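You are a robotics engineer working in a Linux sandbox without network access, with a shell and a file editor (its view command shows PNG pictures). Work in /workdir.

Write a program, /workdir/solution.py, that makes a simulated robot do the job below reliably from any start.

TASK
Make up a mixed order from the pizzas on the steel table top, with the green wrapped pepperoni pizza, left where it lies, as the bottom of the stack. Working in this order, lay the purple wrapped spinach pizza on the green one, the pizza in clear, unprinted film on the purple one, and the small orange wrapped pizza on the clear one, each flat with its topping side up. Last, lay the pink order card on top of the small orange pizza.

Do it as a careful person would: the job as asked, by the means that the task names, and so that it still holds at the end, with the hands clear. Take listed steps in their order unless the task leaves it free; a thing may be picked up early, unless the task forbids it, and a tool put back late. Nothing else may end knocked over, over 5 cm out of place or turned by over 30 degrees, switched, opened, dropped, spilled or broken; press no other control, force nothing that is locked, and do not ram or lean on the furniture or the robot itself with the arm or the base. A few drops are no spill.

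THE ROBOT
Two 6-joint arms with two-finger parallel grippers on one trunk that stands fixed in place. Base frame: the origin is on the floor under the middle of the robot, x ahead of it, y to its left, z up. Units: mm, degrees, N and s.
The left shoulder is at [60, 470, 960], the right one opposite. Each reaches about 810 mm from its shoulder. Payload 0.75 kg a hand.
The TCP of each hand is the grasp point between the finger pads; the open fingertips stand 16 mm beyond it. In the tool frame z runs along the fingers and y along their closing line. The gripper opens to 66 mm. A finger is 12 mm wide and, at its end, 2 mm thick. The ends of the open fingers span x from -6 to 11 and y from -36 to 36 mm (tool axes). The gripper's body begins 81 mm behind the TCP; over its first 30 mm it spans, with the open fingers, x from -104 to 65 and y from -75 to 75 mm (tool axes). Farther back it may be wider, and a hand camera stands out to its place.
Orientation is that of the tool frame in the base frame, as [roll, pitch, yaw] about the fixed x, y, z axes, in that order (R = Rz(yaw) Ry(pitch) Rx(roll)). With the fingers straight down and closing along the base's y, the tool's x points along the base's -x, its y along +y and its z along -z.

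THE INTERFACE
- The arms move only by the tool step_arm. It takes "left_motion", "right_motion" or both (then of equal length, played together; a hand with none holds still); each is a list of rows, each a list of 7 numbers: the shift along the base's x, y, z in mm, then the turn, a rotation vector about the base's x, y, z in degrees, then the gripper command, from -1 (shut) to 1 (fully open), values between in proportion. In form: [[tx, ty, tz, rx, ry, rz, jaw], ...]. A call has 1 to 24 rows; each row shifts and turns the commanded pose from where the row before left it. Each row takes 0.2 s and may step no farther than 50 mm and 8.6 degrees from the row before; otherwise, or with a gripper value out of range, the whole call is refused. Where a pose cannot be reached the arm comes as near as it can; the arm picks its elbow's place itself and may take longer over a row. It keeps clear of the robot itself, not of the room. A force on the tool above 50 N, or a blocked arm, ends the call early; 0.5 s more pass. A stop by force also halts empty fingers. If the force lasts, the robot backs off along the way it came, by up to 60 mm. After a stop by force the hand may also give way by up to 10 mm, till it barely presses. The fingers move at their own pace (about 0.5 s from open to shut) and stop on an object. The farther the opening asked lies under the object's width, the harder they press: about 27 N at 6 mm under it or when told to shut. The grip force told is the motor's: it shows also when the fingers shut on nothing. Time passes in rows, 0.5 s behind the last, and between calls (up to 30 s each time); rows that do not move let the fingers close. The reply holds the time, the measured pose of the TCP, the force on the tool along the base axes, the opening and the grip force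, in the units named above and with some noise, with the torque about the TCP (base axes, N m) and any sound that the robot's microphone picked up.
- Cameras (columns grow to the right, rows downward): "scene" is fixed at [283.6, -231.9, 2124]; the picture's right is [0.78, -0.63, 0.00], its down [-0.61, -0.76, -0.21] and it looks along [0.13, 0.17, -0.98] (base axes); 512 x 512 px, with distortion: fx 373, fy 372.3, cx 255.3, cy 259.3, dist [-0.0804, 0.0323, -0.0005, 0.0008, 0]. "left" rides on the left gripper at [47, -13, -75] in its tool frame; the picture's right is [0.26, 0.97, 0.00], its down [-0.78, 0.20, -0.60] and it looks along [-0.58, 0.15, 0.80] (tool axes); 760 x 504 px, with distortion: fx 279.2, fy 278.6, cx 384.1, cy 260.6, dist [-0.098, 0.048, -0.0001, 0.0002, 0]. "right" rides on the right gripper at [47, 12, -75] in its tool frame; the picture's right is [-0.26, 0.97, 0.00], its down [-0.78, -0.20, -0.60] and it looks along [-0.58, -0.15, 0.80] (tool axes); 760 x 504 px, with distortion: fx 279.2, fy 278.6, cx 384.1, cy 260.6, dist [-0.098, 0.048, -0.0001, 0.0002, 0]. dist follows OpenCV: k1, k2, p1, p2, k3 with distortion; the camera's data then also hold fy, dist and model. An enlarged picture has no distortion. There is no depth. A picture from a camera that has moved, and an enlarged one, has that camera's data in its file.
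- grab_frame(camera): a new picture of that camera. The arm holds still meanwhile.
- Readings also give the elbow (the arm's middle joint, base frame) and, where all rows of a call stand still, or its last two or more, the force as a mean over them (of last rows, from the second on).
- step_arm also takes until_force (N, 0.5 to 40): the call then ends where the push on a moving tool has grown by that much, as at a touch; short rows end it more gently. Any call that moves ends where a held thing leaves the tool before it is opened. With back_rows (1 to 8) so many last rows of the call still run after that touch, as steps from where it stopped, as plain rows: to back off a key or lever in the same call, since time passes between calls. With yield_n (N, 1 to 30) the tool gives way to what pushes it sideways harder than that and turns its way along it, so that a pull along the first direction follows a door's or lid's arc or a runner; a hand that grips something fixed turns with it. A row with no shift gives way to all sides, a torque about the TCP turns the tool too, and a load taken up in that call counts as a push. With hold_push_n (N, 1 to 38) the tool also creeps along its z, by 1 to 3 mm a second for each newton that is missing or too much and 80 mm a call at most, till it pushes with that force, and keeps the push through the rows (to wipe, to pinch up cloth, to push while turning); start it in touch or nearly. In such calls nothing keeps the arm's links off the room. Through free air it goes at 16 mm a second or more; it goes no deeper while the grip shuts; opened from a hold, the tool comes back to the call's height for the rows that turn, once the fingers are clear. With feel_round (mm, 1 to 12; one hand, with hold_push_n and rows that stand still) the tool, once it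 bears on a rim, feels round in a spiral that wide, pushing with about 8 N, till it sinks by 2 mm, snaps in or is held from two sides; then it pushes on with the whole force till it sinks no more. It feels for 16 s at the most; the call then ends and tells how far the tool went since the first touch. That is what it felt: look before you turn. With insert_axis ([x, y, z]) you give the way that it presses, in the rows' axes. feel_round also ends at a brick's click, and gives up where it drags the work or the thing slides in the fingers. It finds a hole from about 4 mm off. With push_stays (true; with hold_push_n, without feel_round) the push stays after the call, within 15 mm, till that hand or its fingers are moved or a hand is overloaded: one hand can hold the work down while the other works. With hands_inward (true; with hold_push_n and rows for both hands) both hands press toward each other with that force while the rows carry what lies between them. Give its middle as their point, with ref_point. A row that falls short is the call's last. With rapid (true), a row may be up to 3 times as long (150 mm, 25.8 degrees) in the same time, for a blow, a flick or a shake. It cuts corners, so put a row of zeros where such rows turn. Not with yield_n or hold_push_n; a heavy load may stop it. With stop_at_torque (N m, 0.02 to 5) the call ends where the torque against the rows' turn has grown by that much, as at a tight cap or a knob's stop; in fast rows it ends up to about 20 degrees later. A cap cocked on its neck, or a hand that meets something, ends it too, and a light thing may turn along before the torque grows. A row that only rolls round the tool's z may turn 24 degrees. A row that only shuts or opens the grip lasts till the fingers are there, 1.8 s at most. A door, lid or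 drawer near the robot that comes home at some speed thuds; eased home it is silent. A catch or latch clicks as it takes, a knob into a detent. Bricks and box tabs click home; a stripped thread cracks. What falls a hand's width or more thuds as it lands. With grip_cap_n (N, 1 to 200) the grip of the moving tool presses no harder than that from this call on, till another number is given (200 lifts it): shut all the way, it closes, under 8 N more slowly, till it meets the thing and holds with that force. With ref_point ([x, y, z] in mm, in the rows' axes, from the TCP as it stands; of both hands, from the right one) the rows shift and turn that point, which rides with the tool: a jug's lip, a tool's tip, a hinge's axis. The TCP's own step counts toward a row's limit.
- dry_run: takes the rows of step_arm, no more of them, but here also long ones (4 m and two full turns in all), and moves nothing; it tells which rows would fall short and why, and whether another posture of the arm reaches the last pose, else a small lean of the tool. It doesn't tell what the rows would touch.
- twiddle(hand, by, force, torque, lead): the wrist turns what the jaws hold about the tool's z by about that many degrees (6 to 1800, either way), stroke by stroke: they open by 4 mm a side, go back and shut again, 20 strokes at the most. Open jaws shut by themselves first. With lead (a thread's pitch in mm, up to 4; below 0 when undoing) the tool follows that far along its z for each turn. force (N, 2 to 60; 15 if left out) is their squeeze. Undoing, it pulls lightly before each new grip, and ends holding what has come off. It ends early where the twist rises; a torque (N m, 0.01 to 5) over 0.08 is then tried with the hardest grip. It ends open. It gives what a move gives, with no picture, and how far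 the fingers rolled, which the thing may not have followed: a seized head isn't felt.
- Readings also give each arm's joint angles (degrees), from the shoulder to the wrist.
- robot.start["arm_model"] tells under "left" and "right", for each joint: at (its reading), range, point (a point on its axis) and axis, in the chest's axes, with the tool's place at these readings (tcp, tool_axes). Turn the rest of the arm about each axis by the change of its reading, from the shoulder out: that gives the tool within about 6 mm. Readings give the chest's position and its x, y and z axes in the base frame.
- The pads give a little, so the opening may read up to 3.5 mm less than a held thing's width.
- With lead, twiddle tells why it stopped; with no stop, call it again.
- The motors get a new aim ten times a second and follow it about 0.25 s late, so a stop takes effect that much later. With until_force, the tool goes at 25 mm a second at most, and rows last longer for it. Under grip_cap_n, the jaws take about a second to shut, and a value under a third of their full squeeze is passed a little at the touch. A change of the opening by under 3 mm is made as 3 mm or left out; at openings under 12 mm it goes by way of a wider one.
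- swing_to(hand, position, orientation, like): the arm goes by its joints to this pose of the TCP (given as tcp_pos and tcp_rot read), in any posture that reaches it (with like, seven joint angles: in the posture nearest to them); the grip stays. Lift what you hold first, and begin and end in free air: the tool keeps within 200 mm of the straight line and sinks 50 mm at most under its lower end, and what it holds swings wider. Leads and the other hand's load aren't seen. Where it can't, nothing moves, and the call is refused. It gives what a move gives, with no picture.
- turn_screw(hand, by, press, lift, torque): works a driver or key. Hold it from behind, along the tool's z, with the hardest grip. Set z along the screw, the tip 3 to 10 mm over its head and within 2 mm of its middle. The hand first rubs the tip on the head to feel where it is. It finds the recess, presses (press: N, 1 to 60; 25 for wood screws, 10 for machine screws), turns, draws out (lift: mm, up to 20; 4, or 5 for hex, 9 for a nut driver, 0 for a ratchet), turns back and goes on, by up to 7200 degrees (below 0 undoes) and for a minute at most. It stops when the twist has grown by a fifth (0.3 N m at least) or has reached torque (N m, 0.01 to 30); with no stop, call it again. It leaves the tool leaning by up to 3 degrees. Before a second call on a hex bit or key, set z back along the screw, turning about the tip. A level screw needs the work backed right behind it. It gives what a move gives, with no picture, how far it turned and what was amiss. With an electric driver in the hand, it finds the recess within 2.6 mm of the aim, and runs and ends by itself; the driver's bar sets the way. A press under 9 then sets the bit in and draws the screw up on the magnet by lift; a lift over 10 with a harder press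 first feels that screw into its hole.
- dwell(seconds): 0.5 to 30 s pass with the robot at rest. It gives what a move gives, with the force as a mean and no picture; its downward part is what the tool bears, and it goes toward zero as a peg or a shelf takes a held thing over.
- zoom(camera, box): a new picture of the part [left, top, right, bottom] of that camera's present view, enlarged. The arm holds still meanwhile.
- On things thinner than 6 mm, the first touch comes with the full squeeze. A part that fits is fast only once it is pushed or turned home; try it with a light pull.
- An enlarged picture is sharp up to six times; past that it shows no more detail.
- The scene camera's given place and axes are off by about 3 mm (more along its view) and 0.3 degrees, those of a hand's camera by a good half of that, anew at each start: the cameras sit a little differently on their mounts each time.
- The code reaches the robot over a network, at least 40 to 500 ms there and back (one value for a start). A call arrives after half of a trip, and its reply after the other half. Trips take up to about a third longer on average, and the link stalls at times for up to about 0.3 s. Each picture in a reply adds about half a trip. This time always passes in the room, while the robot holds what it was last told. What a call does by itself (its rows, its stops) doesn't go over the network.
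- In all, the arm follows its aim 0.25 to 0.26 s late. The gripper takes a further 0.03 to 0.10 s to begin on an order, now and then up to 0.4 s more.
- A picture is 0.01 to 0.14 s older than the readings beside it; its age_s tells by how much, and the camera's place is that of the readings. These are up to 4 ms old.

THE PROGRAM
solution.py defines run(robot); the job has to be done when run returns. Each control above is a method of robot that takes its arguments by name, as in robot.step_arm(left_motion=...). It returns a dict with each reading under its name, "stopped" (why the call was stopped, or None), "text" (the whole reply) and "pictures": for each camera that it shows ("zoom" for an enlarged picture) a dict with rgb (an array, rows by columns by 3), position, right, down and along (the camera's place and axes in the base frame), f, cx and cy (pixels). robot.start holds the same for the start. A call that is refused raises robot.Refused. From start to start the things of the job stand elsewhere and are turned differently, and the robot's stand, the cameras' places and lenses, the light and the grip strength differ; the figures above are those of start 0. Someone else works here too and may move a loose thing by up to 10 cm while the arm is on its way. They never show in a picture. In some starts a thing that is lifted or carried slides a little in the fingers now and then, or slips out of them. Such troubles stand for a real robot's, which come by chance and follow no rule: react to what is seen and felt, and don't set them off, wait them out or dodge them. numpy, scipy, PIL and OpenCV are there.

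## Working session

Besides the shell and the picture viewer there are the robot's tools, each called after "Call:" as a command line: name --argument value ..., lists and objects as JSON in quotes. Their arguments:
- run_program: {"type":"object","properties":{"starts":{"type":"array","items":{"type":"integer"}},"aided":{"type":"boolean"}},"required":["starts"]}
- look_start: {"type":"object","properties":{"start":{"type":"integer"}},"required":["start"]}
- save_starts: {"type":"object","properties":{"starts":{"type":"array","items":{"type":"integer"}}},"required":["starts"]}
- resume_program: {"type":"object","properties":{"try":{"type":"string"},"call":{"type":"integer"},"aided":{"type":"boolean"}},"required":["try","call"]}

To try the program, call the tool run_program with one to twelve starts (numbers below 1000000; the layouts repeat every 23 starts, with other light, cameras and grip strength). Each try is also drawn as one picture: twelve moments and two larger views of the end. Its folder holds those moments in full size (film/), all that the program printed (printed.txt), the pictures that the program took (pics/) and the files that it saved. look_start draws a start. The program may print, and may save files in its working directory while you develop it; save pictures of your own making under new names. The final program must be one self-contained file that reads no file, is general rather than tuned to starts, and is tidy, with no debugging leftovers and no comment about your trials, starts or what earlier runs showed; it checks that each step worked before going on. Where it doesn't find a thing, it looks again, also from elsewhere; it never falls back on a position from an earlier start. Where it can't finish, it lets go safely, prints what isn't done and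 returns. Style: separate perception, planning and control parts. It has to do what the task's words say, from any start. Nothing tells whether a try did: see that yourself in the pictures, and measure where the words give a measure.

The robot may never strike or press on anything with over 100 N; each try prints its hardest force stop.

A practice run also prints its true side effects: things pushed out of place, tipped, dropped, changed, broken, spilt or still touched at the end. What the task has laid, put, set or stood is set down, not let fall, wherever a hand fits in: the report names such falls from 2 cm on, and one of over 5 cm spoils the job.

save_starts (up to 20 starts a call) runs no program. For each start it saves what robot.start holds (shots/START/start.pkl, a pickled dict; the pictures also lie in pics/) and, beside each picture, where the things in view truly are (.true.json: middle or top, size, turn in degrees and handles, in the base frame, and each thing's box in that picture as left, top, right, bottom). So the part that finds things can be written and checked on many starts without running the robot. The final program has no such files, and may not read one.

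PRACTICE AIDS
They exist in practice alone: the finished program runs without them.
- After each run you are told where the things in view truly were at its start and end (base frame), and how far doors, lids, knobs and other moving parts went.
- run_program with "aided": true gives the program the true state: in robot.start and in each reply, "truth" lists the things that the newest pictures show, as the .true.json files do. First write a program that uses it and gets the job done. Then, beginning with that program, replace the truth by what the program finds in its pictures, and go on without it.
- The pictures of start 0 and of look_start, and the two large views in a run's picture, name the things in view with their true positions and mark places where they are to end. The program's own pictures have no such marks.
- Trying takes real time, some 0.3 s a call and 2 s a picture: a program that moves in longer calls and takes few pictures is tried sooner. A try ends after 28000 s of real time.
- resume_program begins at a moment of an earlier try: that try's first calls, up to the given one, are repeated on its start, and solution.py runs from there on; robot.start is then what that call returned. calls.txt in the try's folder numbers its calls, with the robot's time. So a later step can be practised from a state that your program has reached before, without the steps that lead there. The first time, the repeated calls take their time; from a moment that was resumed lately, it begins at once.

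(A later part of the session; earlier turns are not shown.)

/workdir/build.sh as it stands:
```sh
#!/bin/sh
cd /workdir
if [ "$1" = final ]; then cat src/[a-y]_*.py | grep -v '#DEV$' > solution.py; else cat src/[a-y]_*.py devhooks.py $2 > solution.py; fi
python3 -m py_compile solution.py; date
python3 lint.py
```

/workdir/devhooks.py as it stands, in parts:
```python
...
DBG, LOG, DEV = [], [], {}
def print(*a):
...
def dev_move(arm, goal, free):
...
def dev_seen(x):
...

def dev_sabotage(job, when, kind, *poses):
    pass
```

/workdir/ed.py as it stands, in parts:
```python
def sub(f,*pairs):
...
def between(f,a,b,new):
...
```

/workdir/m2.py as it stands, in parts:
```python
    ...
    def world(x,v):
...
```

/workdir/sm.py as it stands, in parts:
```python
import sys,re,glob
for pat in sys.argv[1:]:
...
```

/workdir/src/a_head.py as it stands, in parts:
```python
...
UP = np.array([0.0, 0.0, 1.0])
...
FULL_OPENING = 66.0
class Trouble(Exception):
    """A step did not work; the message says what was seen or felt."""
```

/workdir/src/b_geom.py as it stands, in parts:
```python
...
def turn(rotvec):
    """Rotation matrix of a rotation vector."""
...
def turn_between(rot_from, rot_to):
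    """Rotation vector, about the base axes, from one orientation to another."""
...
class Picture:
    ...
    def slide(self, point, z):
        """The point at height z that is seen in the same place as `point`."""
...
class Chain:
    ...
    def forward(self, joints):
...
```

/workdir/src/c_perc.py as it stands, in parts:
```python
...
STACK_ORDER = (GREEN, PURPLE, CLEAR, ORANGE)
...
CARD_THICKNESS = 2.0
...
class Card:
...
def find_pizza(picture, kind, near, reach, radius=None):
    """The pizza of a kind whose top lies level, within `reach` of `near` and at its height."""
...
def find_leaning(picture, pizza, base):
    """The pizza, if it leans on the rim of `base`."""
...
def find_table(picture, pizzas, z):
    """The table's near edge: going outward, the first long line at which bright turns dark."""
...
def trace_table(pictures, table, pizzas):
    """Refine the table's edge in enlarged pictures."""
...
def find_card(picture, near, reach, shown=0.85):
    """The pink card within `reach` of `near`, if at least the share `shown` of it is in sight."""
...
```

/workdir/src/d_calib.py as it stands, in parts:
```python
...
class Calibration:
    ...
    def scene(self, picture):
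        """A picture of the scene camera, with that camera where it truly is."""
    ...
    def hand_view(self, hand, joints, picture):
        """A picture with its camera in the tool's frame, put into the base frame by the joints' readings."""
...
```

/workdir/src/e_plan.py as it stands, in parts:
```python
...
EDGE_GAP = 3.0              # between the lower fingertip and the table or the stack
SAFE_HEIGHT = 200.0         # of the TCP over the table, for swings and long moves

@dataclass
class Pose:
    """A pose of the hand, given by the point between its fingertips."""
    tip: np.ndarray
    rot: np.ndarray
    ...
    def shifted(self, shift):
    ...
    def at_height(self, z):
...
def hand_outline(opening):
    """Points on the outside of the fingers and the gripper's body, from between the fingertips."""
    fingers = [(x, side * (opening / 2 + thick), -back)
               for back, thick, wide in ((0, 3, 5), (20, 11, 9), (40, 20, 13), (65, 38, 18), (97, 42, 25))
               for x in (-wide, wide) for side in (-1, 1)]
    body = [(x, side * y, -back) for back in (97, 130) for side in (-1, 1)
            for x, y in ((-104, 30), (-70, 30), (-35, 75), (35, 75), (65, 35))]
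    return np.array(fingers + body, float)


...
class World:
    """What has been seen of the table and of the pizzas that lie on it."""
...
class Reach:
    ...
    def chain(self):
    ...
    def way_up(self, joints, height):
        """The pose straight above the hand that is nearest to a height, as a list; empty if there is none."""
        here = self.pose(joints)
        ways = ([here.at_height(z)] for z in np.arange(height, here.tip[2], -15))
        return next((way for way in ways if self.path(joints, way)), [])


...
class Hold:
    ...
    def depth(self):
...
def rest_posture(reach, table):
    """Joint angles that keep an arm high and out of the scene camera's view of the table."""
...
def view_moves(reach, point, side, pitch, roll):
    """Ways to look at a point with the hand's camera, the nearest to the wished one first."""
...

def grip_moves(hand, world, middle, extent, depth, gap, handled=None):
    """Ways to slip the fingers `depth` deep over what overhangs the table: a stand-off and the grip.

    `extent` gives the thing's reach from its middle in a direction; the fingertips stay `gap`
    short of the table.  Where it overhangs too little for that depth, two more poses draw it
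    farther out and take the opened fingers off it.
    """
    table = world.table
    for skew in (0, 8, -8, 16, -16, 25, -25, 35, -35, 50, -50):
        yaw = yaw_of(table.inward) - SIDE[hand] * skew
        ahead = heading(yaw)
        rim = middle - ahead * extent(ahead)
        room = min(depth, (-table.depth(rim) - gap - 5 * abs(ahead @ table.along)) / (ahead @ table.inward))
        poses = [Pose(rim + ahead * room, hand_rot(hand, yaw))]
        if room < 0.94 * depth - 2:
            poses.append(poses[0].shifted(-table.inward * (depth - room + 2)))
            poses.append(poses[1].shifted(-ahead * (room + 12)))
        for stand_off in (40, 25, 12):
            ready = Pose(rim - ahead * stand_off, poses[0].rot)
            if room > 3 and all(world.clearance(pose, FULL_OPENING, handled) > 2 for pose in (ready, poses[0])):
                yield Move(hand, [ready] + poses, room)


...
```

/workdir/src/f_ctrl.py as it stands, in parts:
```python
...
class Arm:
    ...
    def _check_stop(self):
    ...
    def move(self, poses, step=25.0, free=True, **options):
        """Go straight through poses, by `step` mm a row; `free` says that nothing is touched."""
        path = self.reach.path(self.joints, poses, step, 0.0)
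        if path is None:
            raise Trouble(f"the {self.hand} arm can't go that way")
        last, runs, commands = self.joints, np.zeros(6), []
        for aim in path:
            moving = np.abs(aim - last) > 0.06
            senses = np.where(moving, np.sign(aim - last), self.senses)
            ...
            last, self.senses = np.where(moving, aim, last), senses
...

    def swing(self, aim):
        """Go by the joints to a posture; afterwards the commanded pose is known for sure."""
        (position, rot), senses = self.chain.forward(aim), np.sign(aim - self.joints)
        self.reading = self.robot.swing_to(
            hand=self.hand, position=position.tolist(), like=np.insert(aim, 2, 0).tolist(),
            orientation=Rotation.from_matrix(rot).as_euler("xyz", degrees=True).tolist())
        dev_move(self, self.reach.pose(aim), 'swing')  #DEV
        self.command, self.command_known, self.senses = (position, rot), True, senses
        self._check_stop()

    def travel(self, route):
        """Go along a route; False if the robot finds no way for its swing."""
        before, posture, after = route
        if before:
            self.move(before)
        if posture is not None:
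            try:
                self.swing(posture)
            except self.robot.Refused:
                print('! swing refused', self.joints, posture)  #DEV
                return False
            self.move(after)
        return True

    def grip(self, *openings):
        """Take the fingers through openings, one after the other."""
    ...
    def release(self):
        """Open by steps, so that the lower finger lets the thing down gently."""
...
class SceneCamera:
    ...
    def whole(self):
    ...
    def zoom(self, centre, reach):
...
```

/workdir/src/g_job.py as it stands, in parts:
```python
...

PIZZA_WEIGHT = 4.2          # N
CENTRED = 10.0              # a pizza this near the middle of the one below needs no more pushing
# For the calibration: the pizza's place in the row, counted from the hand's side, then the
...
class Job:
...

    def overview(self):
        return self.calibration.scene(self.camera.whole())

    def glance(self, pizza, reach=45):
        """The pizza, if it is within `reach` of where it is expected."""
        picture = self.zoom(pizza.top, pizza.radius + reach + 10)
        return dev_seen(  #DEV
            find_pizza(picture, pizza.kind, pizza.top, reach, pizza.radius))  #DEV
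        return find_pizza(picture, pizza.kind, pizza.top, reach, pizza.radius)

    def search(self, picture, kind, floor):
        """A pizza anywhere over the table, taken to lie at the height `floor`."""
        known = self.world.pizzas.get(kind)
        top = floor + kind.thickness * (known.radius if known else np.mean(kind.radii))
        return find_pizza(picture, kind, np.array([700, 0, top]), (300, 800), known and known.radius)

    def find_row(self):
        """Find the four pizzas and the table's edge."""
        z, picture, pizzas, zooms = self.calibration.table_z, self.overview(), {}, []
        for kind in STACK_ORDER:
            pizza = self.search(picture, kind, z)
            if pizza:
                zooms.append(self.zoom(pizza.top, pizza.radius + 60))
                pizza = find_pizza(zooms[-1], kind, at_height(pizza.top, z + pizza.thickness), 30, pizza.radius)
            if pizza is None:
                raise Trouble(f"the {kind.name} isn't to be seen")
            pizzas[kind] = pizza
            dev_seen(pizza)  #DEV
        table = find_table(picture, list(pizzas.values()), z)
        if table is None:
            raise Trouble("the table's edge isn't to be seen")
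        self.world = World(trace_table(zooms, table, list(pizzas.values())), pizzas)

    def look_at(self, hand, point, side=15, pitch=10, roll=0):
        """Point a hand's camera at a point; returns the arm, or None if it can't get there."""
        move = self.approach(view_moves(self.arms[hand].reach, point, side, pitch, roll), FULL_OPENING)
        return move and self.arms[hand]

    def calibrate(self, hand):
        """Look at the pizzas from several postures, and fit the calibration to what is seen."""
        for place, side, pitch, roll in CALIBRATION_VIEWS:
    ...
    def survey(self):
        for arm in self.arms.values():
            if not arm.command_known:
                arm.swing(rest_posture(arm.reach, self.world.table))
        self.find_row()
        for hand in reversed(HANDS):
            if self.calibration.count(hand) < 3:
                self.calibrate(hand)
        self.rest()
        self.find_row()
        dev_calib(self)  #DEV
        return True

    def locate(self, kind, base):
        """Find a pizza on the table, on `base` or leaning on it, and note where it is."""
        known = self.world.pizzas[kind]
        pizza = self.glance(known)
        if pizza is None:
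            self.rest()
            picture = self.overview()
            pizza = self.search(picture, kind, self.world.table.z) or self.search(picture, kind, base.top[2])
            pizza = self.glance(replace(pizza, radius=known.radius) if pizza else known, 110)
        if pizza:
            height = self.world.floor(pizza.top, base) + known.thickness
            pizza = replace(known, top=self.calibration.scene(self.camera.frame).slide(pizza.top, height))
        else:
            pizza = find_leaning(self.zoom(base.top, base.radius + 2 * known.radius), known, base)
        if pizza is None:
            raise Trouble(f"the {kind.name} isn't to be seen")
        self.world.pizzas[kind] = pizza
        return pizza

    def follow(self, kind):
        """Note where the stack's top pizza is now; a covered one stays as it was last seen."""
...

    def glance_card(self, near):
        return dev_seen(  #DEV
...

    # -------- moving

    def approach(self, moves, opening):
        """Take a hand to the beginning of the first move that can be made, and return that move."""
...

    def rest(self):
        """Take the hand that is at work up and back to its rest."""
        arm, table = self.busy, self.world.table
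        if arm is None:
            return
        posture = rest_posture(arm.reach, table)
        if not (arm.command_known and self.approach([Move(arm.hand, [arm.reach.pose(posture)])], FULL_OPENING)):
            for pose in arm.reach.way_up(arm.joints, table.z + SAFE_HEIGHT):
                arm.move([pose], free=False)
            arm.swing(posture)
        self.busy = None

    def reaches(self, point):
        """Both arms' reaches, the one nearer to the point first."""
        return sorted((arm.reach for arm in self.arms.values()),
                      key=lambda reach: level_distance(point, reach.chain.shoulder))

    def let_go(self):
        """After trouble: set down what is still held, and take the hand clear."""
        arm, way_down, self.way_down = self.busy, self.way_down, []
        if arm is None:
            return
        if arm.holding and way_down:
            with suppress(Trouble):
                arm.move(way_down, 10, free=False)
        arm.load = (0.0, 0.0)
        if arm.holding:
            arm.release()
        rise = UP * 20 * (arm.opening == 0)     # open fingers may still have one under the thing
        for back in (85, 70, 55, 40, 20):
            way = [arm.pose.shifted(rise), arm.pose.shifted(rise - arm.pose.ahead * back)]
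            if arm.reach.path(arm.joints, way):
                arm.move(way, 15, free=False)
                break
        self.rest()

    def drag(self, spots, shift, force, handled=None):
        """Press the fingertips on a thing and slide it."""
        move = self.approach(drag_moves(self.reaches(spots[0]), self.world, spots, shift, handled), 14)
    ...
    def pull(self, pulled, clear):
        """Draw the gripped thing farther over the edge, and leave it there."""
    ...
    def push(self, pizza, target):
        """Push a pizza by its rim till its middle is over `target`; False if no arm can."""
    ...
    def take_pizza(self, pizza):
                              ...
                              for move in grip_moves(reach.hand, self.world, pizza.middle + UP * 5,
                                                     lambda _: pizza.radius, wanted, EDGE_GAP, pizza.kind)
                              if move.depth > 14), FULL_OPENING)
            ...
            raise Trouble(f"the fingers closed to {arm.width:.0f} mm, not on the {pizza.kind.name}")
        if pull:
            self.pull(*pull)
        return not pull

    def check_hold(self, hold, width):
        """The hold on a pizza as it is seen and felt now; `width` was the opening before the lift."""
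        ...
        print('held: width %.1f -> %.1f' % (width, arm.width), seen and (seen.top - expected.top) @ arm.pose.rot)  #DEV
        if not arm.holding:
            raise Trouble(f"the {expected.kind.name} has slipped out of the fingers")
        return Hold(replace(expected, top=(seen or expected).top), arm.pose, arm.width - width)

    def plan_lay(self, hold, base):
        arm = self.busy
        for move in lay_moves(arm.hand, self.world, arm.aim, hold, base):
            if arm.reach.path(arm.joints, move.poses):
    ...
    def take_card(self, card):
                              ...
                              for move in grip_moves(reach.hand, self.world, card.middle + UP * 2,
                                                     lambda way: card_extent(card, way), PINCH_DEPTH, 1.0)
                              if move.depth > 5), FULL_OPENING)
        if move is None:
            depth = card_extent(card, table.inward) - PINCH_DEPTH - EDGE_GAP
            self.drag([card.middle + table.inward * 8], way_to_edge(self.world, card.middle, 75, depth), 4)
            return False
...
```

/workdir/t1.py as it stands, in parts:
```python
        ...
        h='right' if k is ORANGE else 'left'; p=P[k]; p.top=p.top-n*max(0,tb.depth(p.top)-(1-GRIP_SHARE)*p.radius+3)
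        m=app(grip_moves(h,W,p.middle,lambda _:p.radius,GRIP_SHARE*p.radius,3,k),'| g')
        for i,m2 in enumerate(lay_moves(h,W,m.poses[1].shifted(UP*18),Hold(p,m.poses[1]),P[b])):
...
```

```bash
cd /workdir && python3 sm.py 012; for s in 13 54; do grep -A30 "Done: lay the orange" runs/012_start$s/dev.txt | grep -v "^right_\|^chest\|^left\|seen orange" | cut -c1-200; done; grep -h "^table" runs/012_start{13,54}/dev.txt
```

```text
012_start13: P284/54 g51 P286/66 g61 [t2] [t3] P66 P2 | C611/94 g59 [t2] [t3] [t4] C69 C1 | O288/48 g45 O289/58 g52 [t4] [t4] O75 O1 | K454/10.0 K457/17.9 g16 <Trouble: the card didn't come along with the hand> <Stopped, as the right arm stopped: stopped in row 1 (right h> F 32.5
012_start15: P294/53 g50 P297/66 g61 [t0 dw0.2] [t2 dw0.5] P68 P3 | C627/26 g23 C624/66 g59 [t2 dw0.7] [t2 dw0.7] [t3 dw1.2] C70 C6 | O283/48 g45 O287/59 g52 [t1] [t1] O77 O2 | K453/23.7 g16 K10 | F 32.4
012_start18: P300/61 g58 P303/73 g67 [t1] [t1] P74 P3 | C652/116 g66 [t1 dw0.4] [t2 dw0.4] [t1 dw0.4] C79 C6 | O308/47 g44 O309/63 g58 [t1] [t1] O82 O2 | K466/26.3 g16 K7 | F 33.1
012_start19: P301/36 g33 P306/72 g68 [t3] [t3] P74 P0 | C652/121 g66 [t3 s-3,0] [t3] [t3] C78 C3 | O317/47 g44 O319/64 g58 [t2] [t2] O84 O1 | K477/9.1 K478/16.4 K479/16.4 K479/18.4 g16 <Trouble: the stack's top is out of the arm's reach> K489/24.5 g16 <Trouble: the right arm can't go that way> K5 | F 32.8
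012_start23: P305/59 g56 P308/73 g66 [t3] [t3] P72 P1 | C607/105 g65 [t2] [t2] [t3] C74 C1 | O302/46 g43 O304/62 g57 [t4] [t3] O85 O2 | K463/27.0 g16 K6 | F 32.8
012_start28: P300/61 g58 P305/72 g67 [t1] [t2 dw0.5 s-3,-3] P73 P1 | C625/57 g54w+5 C623/70 g65 [t2] [t2] [t2] C74 C2 | O307/47 g44 O310/64 g58 [t2] [t3] O87 O2 | K472/27.4 g16 K5 | F 29.5
012_start37: P330/42 g39 P333/65 g60 [t2] [t3] [t3] P65 P2 | C614/27 g24 C613/65 g59 [t1] [t2] [t2] C70 C5 | O290/47 g44 O291/57 g52 [t2] [t2] O75 O1 | K459/20.3 g16 K5 | F 20.1
012_start39: <! swing refused [ 23.5  -1.3 124.3  66.9 -59.3  -9.5] [ 51.4> P275/51 g48 P277/66 g60 [t4] [t4 s3,-1] P67 P2 | C608/47 g44 C605/64 g58 [t3 s-4,0] [t3] [t3] C68 C3 | O304/46 g43w+4 O303/58 g52 [t5] [t5] O79 O2 | K473/17.1 g16 <Trouble: the right arm stopped: stopped in row 11 (right han> K477/29.6 g16 K16 | F 21.4
012_start47: <! swing refused [  34.5   -3.7  108.7  -65.5   54.6 -149.6] > P311/43 g40 P315/72 g68 [t2 dw0.5] [t4 dw1.0] P74 P5 | C693/106 g66 [t4 dw1.1] [t3 dw1.1 s-16,-2] [t2 dw1.1 s-3,-0] C78 C4 | O300/49 g46 O299/64 g59 [t3 dw0.5] [t4 dw1.0 s0,4] O80 O1 | K471/29.6 g16 K4 | F 26.0
012_start54: P305/57 g54 P311/69 g66 [t3] [t3] P71 P2 | C607/104 g64 [t3 s-3,0] [t3] [t3] C73 C3 | O300/44 g41 O303/61 g57 [t4] [t4] O80 O2 | K459/10.0 K459/14.3 K459/15.3 K459/16.3 g16 <Trouble: the card didn't come along with the hand> <Stopped, as the right arm stopped: stopped in row 1 (right h> F 32.9
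012_start76: <! swing refused [ 19.9 -16.1 133.   29.7 -24.1  63.9] [  37.> P311/42 g39 P315/73 g68 [t3] [t2 dw0.2 s-1,3] P71 P1 | C614/108 g66 [t2] [t2 dw0.6 s-8,1] [t1 dw0.6] C76 C1 | O295/48 g45 O296/65 g58 [t2] [t2] O86 O1 | K459/25.7 g16 K36 | F 27.8
012_start101: P284/53 g50 P287/66 g61 [t3] [t4] P65 P1 | C593/42 g39 C591/66 g59 [t3] [t3] [t2] C69 C2 | O289/48 g45 O294/58 g52 [t3] [t3] O76 O2 | K462/23.3 g16 K7 | F 32.1
Done: lay the orange pizza on the clear-wrapped pizza.
  292 r T [ 386. -531. 1093.] err [ 1.   1.  -2.8] q [-10 -42 158  -2 -28  93] w 65.9 
seen card [ 605.8 -620.   893.3]  (array([1., 1.]), 1.0) ('err', [-4.2, -0.0, -0.7], 63.5, 'tilt', 0)
== card off 454 overhang 10.0
  296 r T [ 387. -530. 1093.] err [ 0.4 -0.3 -2. ] q [-10 -43 158  -2 -26  93] w 13.7 
  298 r s [ 597. -615. 1084.] err [-0.3  1.  -8.1] q [-14  23  56  -2  75   3] w 13.7 
  301 r T [ 614. -619.  923.] err [-1.9 -2.6  0.4] q [-15  24  85  -3  38   3] w 13.7 
  303 r F [ 614. -619.  898.] err [0.  1.  2.6] q [-14  26  87  -3  35   3] w 13.7 
  305 r F [ 605. -619.  898.] err [ 1.1 -0.4  2.9] q [-15  24  90  -2  32   3] w 13.7 
dragged [-9.  -0.4  0. ] [18.1, -2.9, 2.0] [ 605.9 -619.8  901.1] [('order', [603.0, -622.0, 894.0], -88.0, 0), ('piece', [724.0, -742.0, 903.0], None, None)]
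  308 r F [ 605. -619.  958.] err [-1.7 -0.2 -4.4] q [-15  21  85  -3  42   3] w 13.7 
  310 r F [ 603. -620. 1093.] err [-1.2  1.3 -5.9] q [-15  19  62  -2  66   2] w 13.7 
  313 r s [ 386. -531. 1093.] err [ 2.1 -0.3 -6.7] q [-10 -42 158  -3 -27  93] w 13.7 
seen card [ 598.3 -621.1  895.3]  (array([1., 1.]), 1.0) ('err', [-3.7, 0.9, 1.3], 63.5, 'tilt', 0)
== card off 457 overhang 17.9
  318 r T [ 532. -548.  897.] err [-0.3  1.6  2.1] q [ 15  34 124  62 -82  73] w 65.5 
seen card [ 598.3 -621.2  895.3]  (array([1., 1.]), 1.0) ('err', [-3.7, 0.8, 1.3], 63.5, 'tilt', 0)
  321 r F [ 569. -589.  897.] err [-2.6  3.7  0.8] q [  8  36 118  55 -78  71] w 65.1 
pinched depth 16 width 2.0 [ 566.9 -587.8  894.8] [('order', [601.0, -622.0, 895.0], -88.0, 4)]
  326 r F [ 588. -549.  912.] err [-22.  -36.9 -15.6] q [ 10  38 113  65 -78  64] w 1.6 
seen card [ 593.5 -619.6  910.3]  (array([1., 1.]), 0.97) ('err', [-3.5, 5.4, 16.3], 63.5, 'tilt', 0)
Trouble: the card didn't come along with the hand
trouble [ 566.1 -585.9  896.7] [('wrapp', [644.0, -168.0, 923.0], 157.0, 0), ('wrapp', [646.0, -167.0, 903.0], -178.0, 0), ('clear', [643.0, -168.0, 940.0], 163.0, 0), ('small', [643.0, -166.0, 958.0]
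2, 37.3]
Done: lay the orange pizza on the clear-wrapped pizza.
  291 r T [ 382. -531. 1092.] err [ 1.3  0.8 -1.6] q [-10 -42 157  -3 -25  93] w 65.5 
seen card [ 574.  -603.5  892.4]  (array([1., 1.]), 1.0) ('err', [1.0, -1.5, -3.6], 63.5, 'tilt', 0)
== card off 459 overhang 10.0
  294 r T [ 383. -531. 1092.] err [ 0.   0.2 -0.5] q [ -9 -42 157  -3 -25  93] w 13.7 
  297 r s [ 585. -603. 1093.] err [-0.5  1.5 -6.8] q [-13  31  38  -4  96   3] w 13.7 
  299 r T [ 582. -602.  921.] err [-1.1 -2.6 -1.8] q [-13  28  76  -4  62   4] w 13.7 
  301 r F [ 582. -602.  896.] err [-0.3 -0.2  2.4] q [-13  29  78  -4  58   3] w 13.7 
  304 r F [ 572. -602.  896.] err [ 1.8 -0.1  3.6] q [-13  27  81  -4  56   3] w 13.7 
dragged [-9.4 -0.1  0. ] [22.6, -5.3, 2.3] [ 574.2 -602.6  899.5] [('order', [569.0, -602.0, 896.0], -89.0, 0), ('piece', [685.0, -727.0, 905.0], None, None)]
  306 r F [ 572. -602.  956.] err [-1.  -0.2 -2. ] q [-14  24  75  -3  66   3] w 13.7 
  308 r F [ 571. -603. 1092.] err [ 0.1  1.3 -5.2] q [-14  27  45  -3  94   3] w 13.7 
  311 r s [ 382. -531. 1092.] err [ 2.3 -2.1 -7.2] q [ -9 -41 157  -1 -24  91] w 13.7 
seen card [ 569.2 -602.5  894.4]  (array([1., 1.]), 1.0) ('err', [0.2, -0.5, -1.6], 63.5, 'tilt', 0)
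== card off 459 overhang 14.3
  314 r T [ 384. -533. 1092.] err [ 0.2  0.5 -1. ] q [ -9 -42 156  -2 -22  91] w 13.7 
  317 r s [ 581. -603. 1093.] err [-0.3  1.6 -7.8] q [-13  29  41  -4  95   4] w 13.7 
  319 r T [ 577. -602.  921.] err [-1.5 -1.4 -1.2] q [-13  26  78  -4  61   4] w 13.7 
  321 r F [ 577. -602.  896.] err [-0.3 -0.7  3.1] q [-13  28  80  -4  58   4] w 13.7 
  323 r F [ 572. -602.  896.] err [ 2.6 -0.1  3.8] q [-13  27  81  -4  57   3] w 13.7 
dragged [-4.8 -0.1  0. ] [21.2, -5.2, 0.9] [ 575.1 -602.5  899.7] [('order', [568.0, -602.0, 896.0], -89.0, 0), ('piece', [685.0, -727.0, 905.0], None, None)]
  326 r F [ 572. -602.  956.] err [-0.3 -1.4 -0.2] q [-13  24  75  -4  66   3] w 13.7 
  328 r F [ 572. -604. 1092.] err [-0.4  1.3 -3.3] q [-13  27  44  -4  94   3] w 13.7 
  331 r s [ 382. -531. 1092.] err [ 2.1 -1.7 -6.9] q [ -9 -41 157  -1 -24  91] w 13.7 
seen card [ 568.1 -602.1  894.4]  (array([1., 1.]), 1.0) ('err', [0.1, -0.1, -1.6], 63.5, 'tilt', 0)
== card off 459 overhang 15.3
  333 r T [ 384. -533. 1092.] err [ 0.   0.9 -0.3] q [-10 -42 156  -3 -22  93] w 13.7 
  336 r s [ 580. -603. 1093.] err [ 0.2  1.4 -7.6] q [-13  29  41  -4  95   4] w 13.7 
table [553.  -19.4 893.3] 2.365381966358785
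table [536.4   5.5 892.4] 0.8213812530254748
```

```bash
cd /workdir && python3 - <<'E'
from ed import *
sub('e_plan.py',
', 35, -35, 50, -50):',', 35, -35):',
'def grip_moves(hand, world, middle, extent, depth, gap, handled=None):','def grip_moves(hand, world, middle, extent, depth, handled=None):',
'''    `extent` gives the thing's reach from its middle in a direction; the fingertips stay `gap`
    short of the table.  Where it overhangs too little for that depth, two more poses draw it
    farther out and take the opened fingers off it.
''','''    `extent` gives the thing's reach from its middle in a direction.  Where it overhangs too little
    for that depth, two more poses draw it farther out and take the opened fingers off it.
''',
'(-table.depth(rim) - gap - 5','(-table.depth(rim) - EDGE_GAP - 5',
'''    """Points on the outside of the fingers and the gripper's body, from between the fingertips."""''',
'''    """Points on the outside of the fingers, the gripper's body and its camera, from between the fingertips."""''',
'''    return np.array(fingers + body, float)''','''    camera = [(x, side * 40, -back) for x, back in ((75, 72), (95, 100)) for side in (-1, 1)]
    return np.array(fingers + body + camera, float)''')
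between('g_job.py','    def overview(self):','    def calibrate(self','''    def overview(self):
        return self.calibration.scene(self.camera.whole())

    def look_at(self, hand, point, side=15, pitch=10, roll=0):
        """Point a hand's camera at a point; returns the arm, or None if it can't get there."""
        move = self.approach(view_moves(self.arms[hand].reach, point, side, pitch, roll), FULL_OPENING)
        return move and self.arms[hand]

    def views(self):
        """Pictures to search in: the whole scene, enlarged parts of it, then views from the hands."""
        table = self.world.table
        spots = [table.point + table.inward * 100 + table.along * aside for aside in (0, -280, 280, -560, 560)]
        self.rest()
        yield self.overview()
        for spot in spots:
            yield self.zoom(spot, 310)
        for spot in spots:
            arm = self.look_at(self.reaches(spot)[0].hand, spot)
            if arm:
                picture = self.calibration.hand_view(arm.hand, arm.joints, arm.picture())
                self.rest()
                yield picture

    def glance(self, pizza, reach=45):
        """The pizza, if it is within `reach` of where it is expected."""
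        picture = self.zoom(pizza.top, pizza.radius + reach + 10)
        return dev_seen(  #DEV
            find_pizza(picture, pizza.kind, pizza.top, reach, pizza.radius))  #DEV
        return find_pizza(picture, pizza.kind, pizza.top, reach, pizza.radius)

    def search(self, kind, floors, pictures):
        """A pizza that lies flat anywhere over the table, at one of the heights `floors`."""
        radius = self.world.pizzas[kind].radius if kind in self.world.pizzas else None
        for picture in pictures:
            for floor in floors:
                top = at_height(WORK_MIDDLE, floor + kind.thickness * (radius or np.mean(kind.radii)))
                pizza = find_pizza(picture, kind, top, WORK_REACH, radius)
                pizza = pizza and self.glance(pizza)
                if pizza:
                    return pizza
        return None

    def find_row(self):
        """Find the four pizzas and the table's edge."""
        z, row = self.calibration.table_z, []
        for kind in STACK_ORDER:
            row.append(self.search(kind, [z], self.views()))
            if row[-1] is None:
                raise Trouble(f"the {kind.name} isn't to be seen")
        table = find_table(self.overview(), row, z)
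        if table is None:
            raise Trouble("the table's edge isn't to be seen")
        table = trace_table([self.zoom(pizza.top, pizza.radius + 60) for pizza in row], table, row)
        self.world = World(table, dict(zip(STACK_ORDER, row)))

''')
between('g_job.py','    def locate(self, kind, base):','    def follow(','''    def locate(self, kind, base):
        """Find a pizza on the table, on `base` or leaning on it, and note where it is."""
        known, floors, views = self.world.pizzas[kind], [self.world.table.z, base.top[2]], self.views()
        flat = self.glance(known) or self.search(kind, floors, [next(views)])
        pizza = None if flat else find_leaning(self.zoom(base.top, base.radius + 2 * known.radius), known, base)
        if pizza is None:
            flat = flat or self.search(kind, floors, views)
            if flat is None:
                raise Trouble(f"the {kind.name} isn't to be seen")
            pizza = replace(known, top=self.set_down(flat.top, flat.top, base, known.thickness))
        else: dev_seen(pizza)  #DEV
        self.world.pizzas[kind] = pizza
        return pizza

    def set_down(self, points, middle, base, thickness):
        """Points seen on a thing's top, moved along the lines of sight to the height at which it lies."""
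        return self.calibration.scene(self.camera.frame).slide(points, self.world.floor(middle, base) + thickness)

''')
between('g_job.py','    def glance_card(','    # -------- moving','''    def glance_card(self, near, shown=0.85):
        return dev_seen(  #DEV
            find_card(self.zoom(near, 130), near, 50, shown))  #DEV
        return find_card(self.zoom(near, 130), near, 50, shown)

    def search_card(self):
        for picture in self.views():
            card = find_card(picture, at_height(WORK_MIDDLE, self.world.table.z), WORK_REACH, 0.35)
            card = card and self.glance_card(card.middle, 0.35)
            if card:
                return card
        raise Trouble("the card isn't to be seen")

    def locate_card(self, base):
        """Find the card, on the table or on `base`, and note where it is."""
        card = self.card and self.glance_card(self.card.middle) or self.search_card()
        self.card = Card(self.set_down(card.corners, card.middle, base, CARD_THICKNESS))
        return self.card

''')
between('g_job.py','    def rest(self):','    def reaches(self','''    def rest(self):
        """Take the hand that is at work up and back to its rest."""
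        arm, table = self.busy, self.world.table
        if arm is None:
            return
        posture = rest_posture(arm.reach, table)
        if not (arm.command_known and self.approach([Move(arm.hand, [arm.reach.pose(posture)])], FULL_OPENING)):
            for pose in arm.reach.way_up(arm.joints, table.z + SAFE_HEIGHT):
                arm.move([pose], free=False)
            halfway = (arm.joints + posture) / 2 - [0, 15, 0, 0, 0, 0]
            if not (arm.swing(posture) or arm.swing(halfway) and arm.swing(posture)):
                raise Trouble(f"the {arm.hand} arm finds no way back to its rest")
        self.busy = None

''')
sub('g_job.py',
'''        for arm in self.arms.values():
            if not arm.command_known:
                arm.swing(rest_posture(arm.reach, self.world.table))
''','''        for self.busy in self.arms.values():
            self.rest()
'''.replace('''        for self.busy in self.arms.values():
''','''        for arm in self.arms.values():
            self.busy = arm
'''),
'''        self.rest()
        self.find_row()
        dev_calib''','''        self.find_row()
        dev_calib''',
'wanted, EDGE_GAP, pizza.kind)','wanted, pizza.kind)',
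'PINCH_DEPTH, 1.0)','PINCH_DEPTH)',
'if move.depth > 5)','if move.depth > 4.5)',
'PINCH_DEPTH - EDGE_GAP\n','PINCH_DEPTH - EDGE_GAP - 2\n',
'''        if pull:
            self.pull(*pull)
        return not pull

    def lay_card''','''        if not arm.holding:
            raise Trouble("the fingers shut beside the card")
        if pull:
            self.pull(*pull)
        return not pull

    def lay_card''',
'''PIZZA_WEIGHT = 4.2          # N
''','''WORK_MIDDLE, WORK_REACH = (700, 0), (300, 800)      # the area in front of the robot that is searched
PIZZA_WEIGHT = 4.2          # N
''')
between('g_job.py','    def let_go(self):','    def drag(self','''    def let_go(self):
        """After trouble: set down what is still held, and take the hand clear."""
        arm, way_down, self.way_down = self.busy, self.way_down, []
        if arm is None:
            return
        with suppress(Trouble):
            arm.move([arm.pose], free=False)
        with suppress(Trouble):
            if arm.holding and way_down:
                arm.move(way_down, 10, free=False)
        for _ in range(3):
            with suppress(Trouble):
                arm.load = (0.0, 0.0)
                if arm.holding:
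                    arm.release()
                arm.move(arm.reach.way_out(arm.joints, 20 if arm.opening == 0 else 0), 15, free=False)
                self.rest()
                return
        raise Trouble(f"the {arm.hand} hand doesn't come clear")

''')
sub('e_plan.py','''

@dataclass
class Move:''','''
    def way_out(self, joints, rise):
        """Poses that raise the hand a little and draw it back along its fingers; empty if there are none."""
        here = self.pose(joints).shifted(UP * rise)
        ways = ([here, here.shifted(-here.ahead * back)] for back in (85, 70, 55, 40, 20))
        return next((way for way in ways if self.path(joints, way, margin=0.5)), [])


@dataclass
class Move:''',
'if self.path(joints, way)), [])','if self.path(joints, way, margin=0.5)), [])')
between('f_ctrl.py','    def swing(self, aim):','    def grip(self','''    def swing(self, aim):
        """Go by the joints to a posture, which fixes the commanded pose; False if the robot finds no way."""
        (position, rot), senses = self.chain.forward(aim), np.sign(aim - self.joints)
        try:
            self.reading = self.robot.swing_to(
                hand=self.hand, position=position.tolist(), like=np.insert(aim, 2, 0).tolist(),
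                orientation=Rotation.from_matrix(rot).as_euler("xyz", degrees=True).tolist())
        except self.robot.Refused:
            print('swing refused', self.joints, aim)  #DEV
            return False
        dev_move(self, self.reach.pose(aim), 'swing')  #DEV
        self.command, self.command_known, self.senses = (position, rot), True, senses
        self._check_stop()
        return True

    def travel(self, route):
        """Go along a route; False if its swing can't be made."""
        before, posture, after = route
        self.move(before)
        if posture is not None and not self.swing(posture):
            return False
        self.move(after)
        return True

''')
sub('f_ctrl.py','''        path = self.reach.path(self.joints, poses, step, 0.0)
''','''        if not poses:
            return
        path = self.reach.path(self.joints, poses, step, 0.0)
''')
sub('g_job.py','''            for pose in arm.reach.way_up(arm.joints, table.z + SAFE_HEIGHT):
                arm.move([pose], free=False)
''','''            arm.move(arm.reach.way_up(arm.joints, table.z + SAFE_HEIGHT), free=False)
''')
s=open('devhooks.py').read(); s=s[:s.index('def dev_sabotage')]
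s+='''def dev_sabotage(job, when, kind, *poses):
    if not SABOTAGE: return
    rng = DEV.setdefault('rng', np.random.default_rng(int(job.robot.start['pictures']['scene']['rgb'].sum())))
    plan = DEV.setdefault('plan', {})
    if kind not in plan: plan[kind] = rng.choice(SABOTAGE.get(kind and kind.name[0], ['none']))
    if plan[kind] != when or job.world.pizzas.get(kind) and job.world.pizzas[kind].top[2] > job.world.table.z + 30: return
    plan[kind] = None; table = job.world.table
    if when == 'before':
        p = job.world.pizzas[kind]; d = rng.uniform(45, 100) + (60 if p.radius - table.depth(p.top) > 90 else 0)
        job.push(p, p.top + table.inward * d); job.world.pizzas[kind] = p; job.rest()
        print('! moved', kind.name[0], round(d)); return
    arm = job.busy; share = rng.uniform(0.1, 0.9)
    if when == 'high': arm.move(poses[:1], 15)
    a, b = arm.aim, poses[-1]
    arm.move([Pose(a.tip + (b.tip - a.tip) * share, turn(turn_between(a.rot, b.rot) * share) @ a.rot)], 15)
    print('! dropped', kind and kind.name[0], when, round(share, 2))
    arm.load = (0, 0); arm.grip(40 if kind is None else arm.width + 22)
    arm.move(arm.reach.way_out(arm.joints, 0), 40, free=False); arm.grip(0)
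    raise Trouble('sabotage')
SABOTAGE = None
'''
open('devhooks.py','w').write(s)
open('sab1.py','w').write("SABOTAGE = {'p': ['before'], 'c': ['before'], 'o': ['before'], None: ['high']}\n")
open('sab2.py','w').write("SABOTAGE = {'p': ['high'], 'c': ['high', 'high', 'low'], 'o': ['high'], None: ['high']}\n")
E
sed -i 's/p.radius,3,k)/p.radius,k)/; s/,16,1)/,16)/' t1.py; ./build.sh dev sab1.py; python3 t1.py | cut -d'|' -f2- | cut -c1-110
```

```text
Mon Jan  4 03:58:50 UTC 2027
 gl0 lay0 -23 pushl0 | gl3S lay0 -23 pushl0 | gr2 lay0 17 pushr0 restr0 | dragr0S gr1S card 0 [ 46.  20.  78. 
 gl0 lay0 -18 pushl0 | gl5 lay0 -18 pushl0 | gr0 lay0 22 pushr0 restr0 | dragr0S gr0S card 0 [ 39.  25.  72. 1
 gl0 lay0 -24 pushl0 | gl0 lay0 -24 pushl0 | gr0 lay0 16 pushr0 restr0 | dragr0S gr0S card 0 [ 45.  24.  75. 1
 gl0 lay0 -16 pushl0 | gl1 lay0 -16 pushl0 | gr0 lay0 24 pushr0 restr0 | dragr1S gr0S card 2 [ 43.  36.  49. 1
 gl0 lay0 -24 pushl0 | gl2 lay0 -24 pushl0 | gr2 lay0 16 pushr0 restr0 | dragr0S gr0S card 0 [ 44.  21.  78. 1
 gl0 lay0 -21 pushl0 | gl0 lay0 -21 pushl0 | gr0 lay0 19 pushr0 restr0 | dragr1S gr0S card 6 [ 38.  38.  50. 1
 gl0 lay0 -19 pushl0 | gl7 lay0 -19 pushl0 | gr0 lay0 21 pushr0 restr0 | dragr0S gr0S card 0 [ 40.  24.  74. 1
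 gl0 lay0 -26 pushl0 | gl0 lay0 -26 pushl0 | gr0 lay0 14 pushr0 restr0 | dragr0S gr0S card 0 [ 43.  41.  43. 1
 gl0 lay0 -20 pushl0 | gl1 lay0 -20 pushl0 | gr0 lay0 20 pushr0 restr0 | dragr0S gr0S card 0 [ 44.  21.  78. 1
 gl0 lay0 -18 pushl0 | gl1 lay0 -18 pushl0 | gr0 lay0 22 pushr0 restr0 | dragr1S gr0S card 0 [ 38.  26.  72. 1
 gl0 lay0 -25 pushl0 | gl0 lay0 -25 pushl0 | gr1 lay0 15 pushr0 restr0 | dragr0S gr0S card 0 [ 41.  21.  76. 1
 gl0 lay0 -17 pushl0 | gl1 lay0 -17 pushl0 | gr0 lay0 23 pushr0 restr0 | dragr0S gr0S card 0 [ 47.  35.  54. 1
 gl0 lay0 -21 pushl0 | gl0 lay0 -21 pushl0 | gr0 lay0 19 pushr0 restr0 | dragr0S gr0S card 2 [ 42.  40.  45. 1
 gl0 lay0 -17 pushl0 | gl3S lay0 -17 pushl0 | gr0 lay0 23 pushr0 restr0 | dragr0S gr0S card 0 [ 47.  36.  50. 
 gl0 lay0 -20 pushl0 | gl9S lay0 -20 pushl0 | gr2 lay0 20 pushr0 restr0 | dragr0S gr0S card 0 [ 40.  21.  75. 
```

Call:
run_program --starts '[13,39,46,76]' --aided true

```text
start 13: the program ran to its end; ended at 143 s after 116 calls; force stops 0; side effects: none; picture: runs/013_start13/film.png
truly, at the start (base frame, mm): wrapped pizza middle [632.0, 116.0, 903.0], turned -178.0 degrees; wrapped pizza middle [646.0, -167.0, 903.0], turned -178.0 degrees; clear-wrapped pizza middle [575.0, 439.0, 901.0], turned -178.0 degrees; small wrapped pizza middle [643.0, -456.0, 904.0], turned -178.0 degrees; order card middle [610.0, -620.0, 895.0], turned -88.0 degrees
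truly, at the end (base frame, mm): wrapped pizza middle [697.0, 119.0, 903.0], turned -177.0 degrees; wrapped pizza middle [646.0, -167.0, 903.0], turned -178.0 degrees; clear-wrapped pizza middle [575.0, 439.0, 901.0], turned -178.0 degrees; small wrapped pizza middle [643.0, -456.0, 904.0], turned -178.0 degrees; order card middle [610.0, -620.0, 895.0], turned -88.0 degrees
! moved p 67
Trouble: no arm reaches it
Trouble: no arm reaches it
Trouble: no arm reaches it
Trouble: no arm reaches it
Stopped, as no arm reaches it. Not done: lay the purple pizza on the green pizza; lay the clear-wrapped pizza on the purple pizza; lay the orange pizza on the clear-wrapped pizza; lay the order card on the orange pizza.

start 39: the program ran to its end; ended at 164 s after 122 calls; force stops 0; side effects: none; picture: runs/013_start39/film.png
truly, at the start (base frame, mm): wrapped pizza middle [657.0, 239.0, 919.0], turned 179.0 degrees; wrapped pizza middle [649.0, -36.0, 919.0], turned 179.0 degrees; clear-wrapped pizza middle [665.0, 575.0, 916.0], turned 93.0 degrees; small wrapped pizza middle [633.0, -334.0, 920.0], turned 179.0 degrees; order card middle [590.0, -495.0, 911.0], turned -91.0 degrees
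truly, at the end (base frame, mm): wrapped pizza middle [748.0, 236.0, 919.0], turned 180.0 degrees; wrapped pizza middle [649.0, -36.0, 919.0], turned 179.0 degrees; clear-wrapped pizza middle [665.0, 575.0, 916.0], turned 93.0 degrees; small wrapped pizza middle [633.0, -334.0, 920.0], turned 179.0 degrees; order card middle [590.0, -495.0, 911.0], turned -91.0 degrees; piece of crust middle [697.0, -624.0, 919.0]; scrap tub middle [697.0, -657.0, 949.0], turned -91.0 degrees; piece of crust middle [697.0, -690.0, 918.0]
! moved p 91
Trouble: no arm reaches it
Trouble: no arm reaches it
Trouble: no arm reaches it
Trouble: no arm reaches it
Stopped, as no arm reaches it. Not done: lay the purple pizza on the green pizza; lay the clear-wrapped pizza on the purple pizza; lay the orange pizza on the clear-wrapped pizza; lay the order card on the orange pizza.

start 46: the program ran to its end; ended at 545 s after 411 calls; force stops 0; side effects: order card on the floor; picture: runs/013_start46/film.png
truly, at the start (base frame, mm): wrapped pizza middle [595.0, 200.0, 907.0], turned 177.0 degrees; wrapped pizza middle [580.0, -104.0, 907.0], turned 177.0 degrees; clear-wrapped pizza middle [559.0, 502.0, 905.0], turned 177.0 degrees; small wrapped pizza middle [560.0, -404.0, 909.0], turned 177.0 degrees; order card middle [500.0, -556.0, 898.0], turned -93.0 degrees
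truly, at the end (base frame, mm): 
! moved p 61
! moved c 116
! moved o 82
! heard thud 410.4
Trouble: no arm reaches it
Trouble: the card isn't to be seen
Trouble: no arm reaches it
Trouble: the card isn't to be seen
Stopped, as the card isn't to be seen. Not done: lay the order card on the orange pizza.

start 76: the program ran to its end; ended at 180 s after 123 calls; force stops 0; side effects: none; picture: runs/013_start76/film.png
truly, at the start (base frame, mm): wrapped pizza middle [716.0, 224.0, 902.0], turned 179.0 degrees; wrapped pizza middle [697.0, -86.0, 902.0], turned 179.0 degrees; clear-wrapped pizza middle [652.0, 526.0, 899.0], turned 179.0 degrees; small wrapped pizza middle [677.0, -380.0, 903.0], turned 179.0 degrees; order card middle [620.0, -534.0, 893.0], turned -91.0 degrees
truly, at the end (base frame, mm): wrapped pizza middle [806.0, 223.0, 902.0], turned 179.0 degrees; wrapped pizza middle [697.0, -86.0, 902.0], turned 179.0 degrees; clear-wrapped pizza middle [652.0, 526.0, 899.0], turned 179.0 degrees; small wrapped pizza middle [677.0, -380.0, 903.0], turned 179.0 degrees; order card middle [620.0, -534.0, 893.0], turned -91.0 degrees; piece of crust middle [728.0, -663.0, 901.0]; scrap tub middle [727.0, -696.0, 931.0], turned -91.0 degrees
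! moved p 89
Trouble: no arm reaches it
Trouble: no arm reaches it
Trouble: no arm reaches it
Trouble: no arm reaches it
Stopped, as no arm reaches it. Not done: lay the purple pizza on the green pizza; lay the clear-wrapped pizza on the purple pizza; lay the orange pizza on the clear-wrapped pizza; lay the order card on the orange pizza.
```

```bash
cd /workdir && python3 sm.py 013
```

```text
Traceback (most recent call last):
  File "/workdir/sm.py", line 13, in <module>
    print(o,'F',F)
                ^
NameError: name 'F' is not defined
```

```bash
cd /workdir && sed -i 's/^import sys,re,glob/import sys,re,glob; F=0/' sm.py && python3 sm.py 013; grep -h "^dragged" runs/013_start46/dev.txt | cut -c1-200; grep -B22 -A8 "heard thud" runs/013_start46/dev.txt | cut -c1-170 | grep -v "^right_\|^chest\|^left"
```

```text
013_start13: <! moved p 67> P290/-11 <Trouble: no arm reaches it> P290/-11 <Trouble: no arm reaches it> P290/-11 <Trouble: no arm reaches it> P290/-11 <Trouble: no arm reaches it> <Stopped, as no arm reaches it. Not done: lay the purple pizz> F 0
013_start39: <! moved p 91> P290/-40 <Trouble: no arm reaches it> P290/-40 <Trouble: no arm reaches it> P290/-40 <Trouble: no arm reaches it> P290/-40 <Trouble: no arm reaches it> <Stopped, as no arm reaches it. Not done: lay the purple pizz> F 0
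013_start46: <! moved p 61> P311/-2 P304/62 g59 P306/72 g66 [t3 dw1.1 s3,0] [t3 dw1.5] P71 P2 | <! moved c 116> C599/-10 C599/61 g58 C598/70 g65 [t2] [t2] [t2] C76 C1 | <! moved o 82> O294/-35 O313/49 g46 O317/63 g57 <! heard thud 410.4> [] [] O83 O1 | K198/-113.7 <Trouble: no arm reaches it> <Trouble: the card isn't to be seen> K193/-117.5 <Trouble: no arm reaches it> <Trouble: the card isn't to be seen> <Stopped, as the card isn't to be seen. Not done: lay the ord> F 21.4
013_start76: <! moved p 89> P327/-48 <Trouble: no arm reaches it> P327/-48 <Trouble: no arm reaches it> P327/-48 <Trouble: no arm reaches it> P327/-48 <Trouble: no arm reaches it> <Stopped, as no arm reaches it. Not done: lay the purple pizz> F 21.4
dragged [-71.5   3.4  -0. ] [12.0, -5.1, 15.5] [536.5 205.  925.3] [('wrapp', [597.0, 200.0, 907.0], 178.0, 0)]
dragged [-78.1   3.7  -0. ] [18.9, -0.8, 18.6] [551.8 498.5 921.3] [('clear', [609.0, 495.0, 905.0], 178.0, 0)]
dragged [-95.2  -0.5   0. ] [15.4, 4.5, 18.4] [ 506.8 -384.7  921.9] [('small', [555.0, -414.0, 909.0], 162.0, 1), ('order', [456.0, -545.0, 898.0], -108.0, 1)]
  371 r F [ 497. -386.  919.] err [10.1  1.2  3.4] q [ 13  10 104  -7  46   7] w 13.7 
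dragged [-95.2  -0.5   0. ] [15.4, 4.5, 18.4] [ 506.8 -384.7  921.9] [('small', [555.0, -414.0, 909.0], 162.0, 1), ('order', [456.0, -545.0, 898.0], -108.0, 1)]
  373 r F [ 497. -386.  979.] err [  0.5   0.5 -22.7] q [13  8 98 -5 57  5] w 13.7 
  375 r F [ 497. -385. 1095.] err [  2.3   2.  -20.9] q [13  6 78 -5 79  5] w 13.7 
  378 r s [ 384. -532. 1095.] err [ 2.7 -0.2 -6.5] q [ -9 -42 157  -4 -25  92] w 13.7 
seen clear-wrapped pizza [573.1 -97.9 947. ] R 143.0 (0.97,) ('err', [-4.9, 2.1, -1.0], 143.5, 'tilt', 0)
seen orange pizza [ 551.1 -410.3  906.2] R 126.4 (0.97,) ('err', [-4.9, 3.7, -2.8], 127.0, 'tilt', 1)
== pizza orange pizza off 313 overhang 49
  385 r T [ 413. -404.  911.] err [0.4 1.5 0.8] q [ 31  24 160  28 -96  95] w 65.9 
seen orange pizza [ 551.1 -410.3  906.2] R 126.4 (0.97,) ('err', [-4.9, 3.7, -2.8], 127.0, 'tilt', 1)
  388 r F [ 471. -407.  911.] err [ 0.8  1.2 -1. ] q [ 22  24 150  18 -86  90] w 65.9 
gripped depth 46 width 21.2 of 21.5 force 20.7 [ 471.9 -406.5  908.1] [('small', [556.0, -414.0, 909.0], 162.0, 1), ('order', [457.0, -545.0, 898.0], -108.0, 1)]
  393 r F [ 458. -406.  911.] err [-0.6 -2.1 -2.8] q [ 24  24 152  21 -88  91] w 21.2 
  399 r T [ 400. -403.  911.] err [-0.6 -1.5 -1.4] q [ 34  24 162  31 -96  96] w 65.9 
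seen clear-wrapped pizza [573.1 -97.9 947. ] R 143.0 (0.96,) ('err', [-4.9, 2.1, -1.0], 143.5, 'tilt', 0)
seen orange pizza [ 536.3 -412.6  906.2] R 126.4 (0.98,) ('err', [-4.7, 4.4, -2.8], 127.0, 'tilt', 1)
== pizza orange pizza off 317 overhang 63
  402 r T [ 373. -382.  911.] err [1.1 0.2 1. ] q [ 54  24 158  59 -93  95] w 65.9 
seen orange pizza [ 536.3 -412.7  906.2] R 126.4 (0.98,) ('err', [-4.7, 4.3, -2.8], 127.0, 'tilt', 1)
  405 r F [ 468. -400.  911.] err [-0.5  1.5 -1. ] q [ 31  25 147  36 -86  87] w 65.9 
gripped depth 57 width 21.2 of 21.5 force 21.4 [ 468.9 -397.9  909. ] [('small', [541.0, -417.0, 909.0], 161.0, 1), ('order', [441.0, -547.0, 898.0], -109.0, 1)]
  410 r F [ 468. -400.  926.] err [-0.9 -2.  -4.1] q [ 31  24 147  37 -88  86] w 21.2 {'heard': 'thud'}
! heard thud 410.4
seen orange pizza [ 534.4 -418.2  921.1] R 126.8 (0.94,) None
held: width 21.2 -> 21.2 [-0.6 -0.   0.3]
seen clear-wrapped pizza [573.1 -97.9 947. ] R 143.0 (0.96,) None
  417 r T [ 425. -137.  994.] err [-0.2  0.6 -1.2] q [ 61  17 128  42 -70  68] w 21.2 
seen orange pizza [ 493.7 -118.3  991.7] R 127.0 (0.96,) None
held: width 21.2 -> 21.2 [ 0.2 -0.1  1.6]
  420 r F [ 426. -138.  967.] err [ 0.7 -2.5 -0.5] q [ 61  20 129  43 -69  71] w 21.6 
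down [ 426.3 -140.3  966.5] []
```

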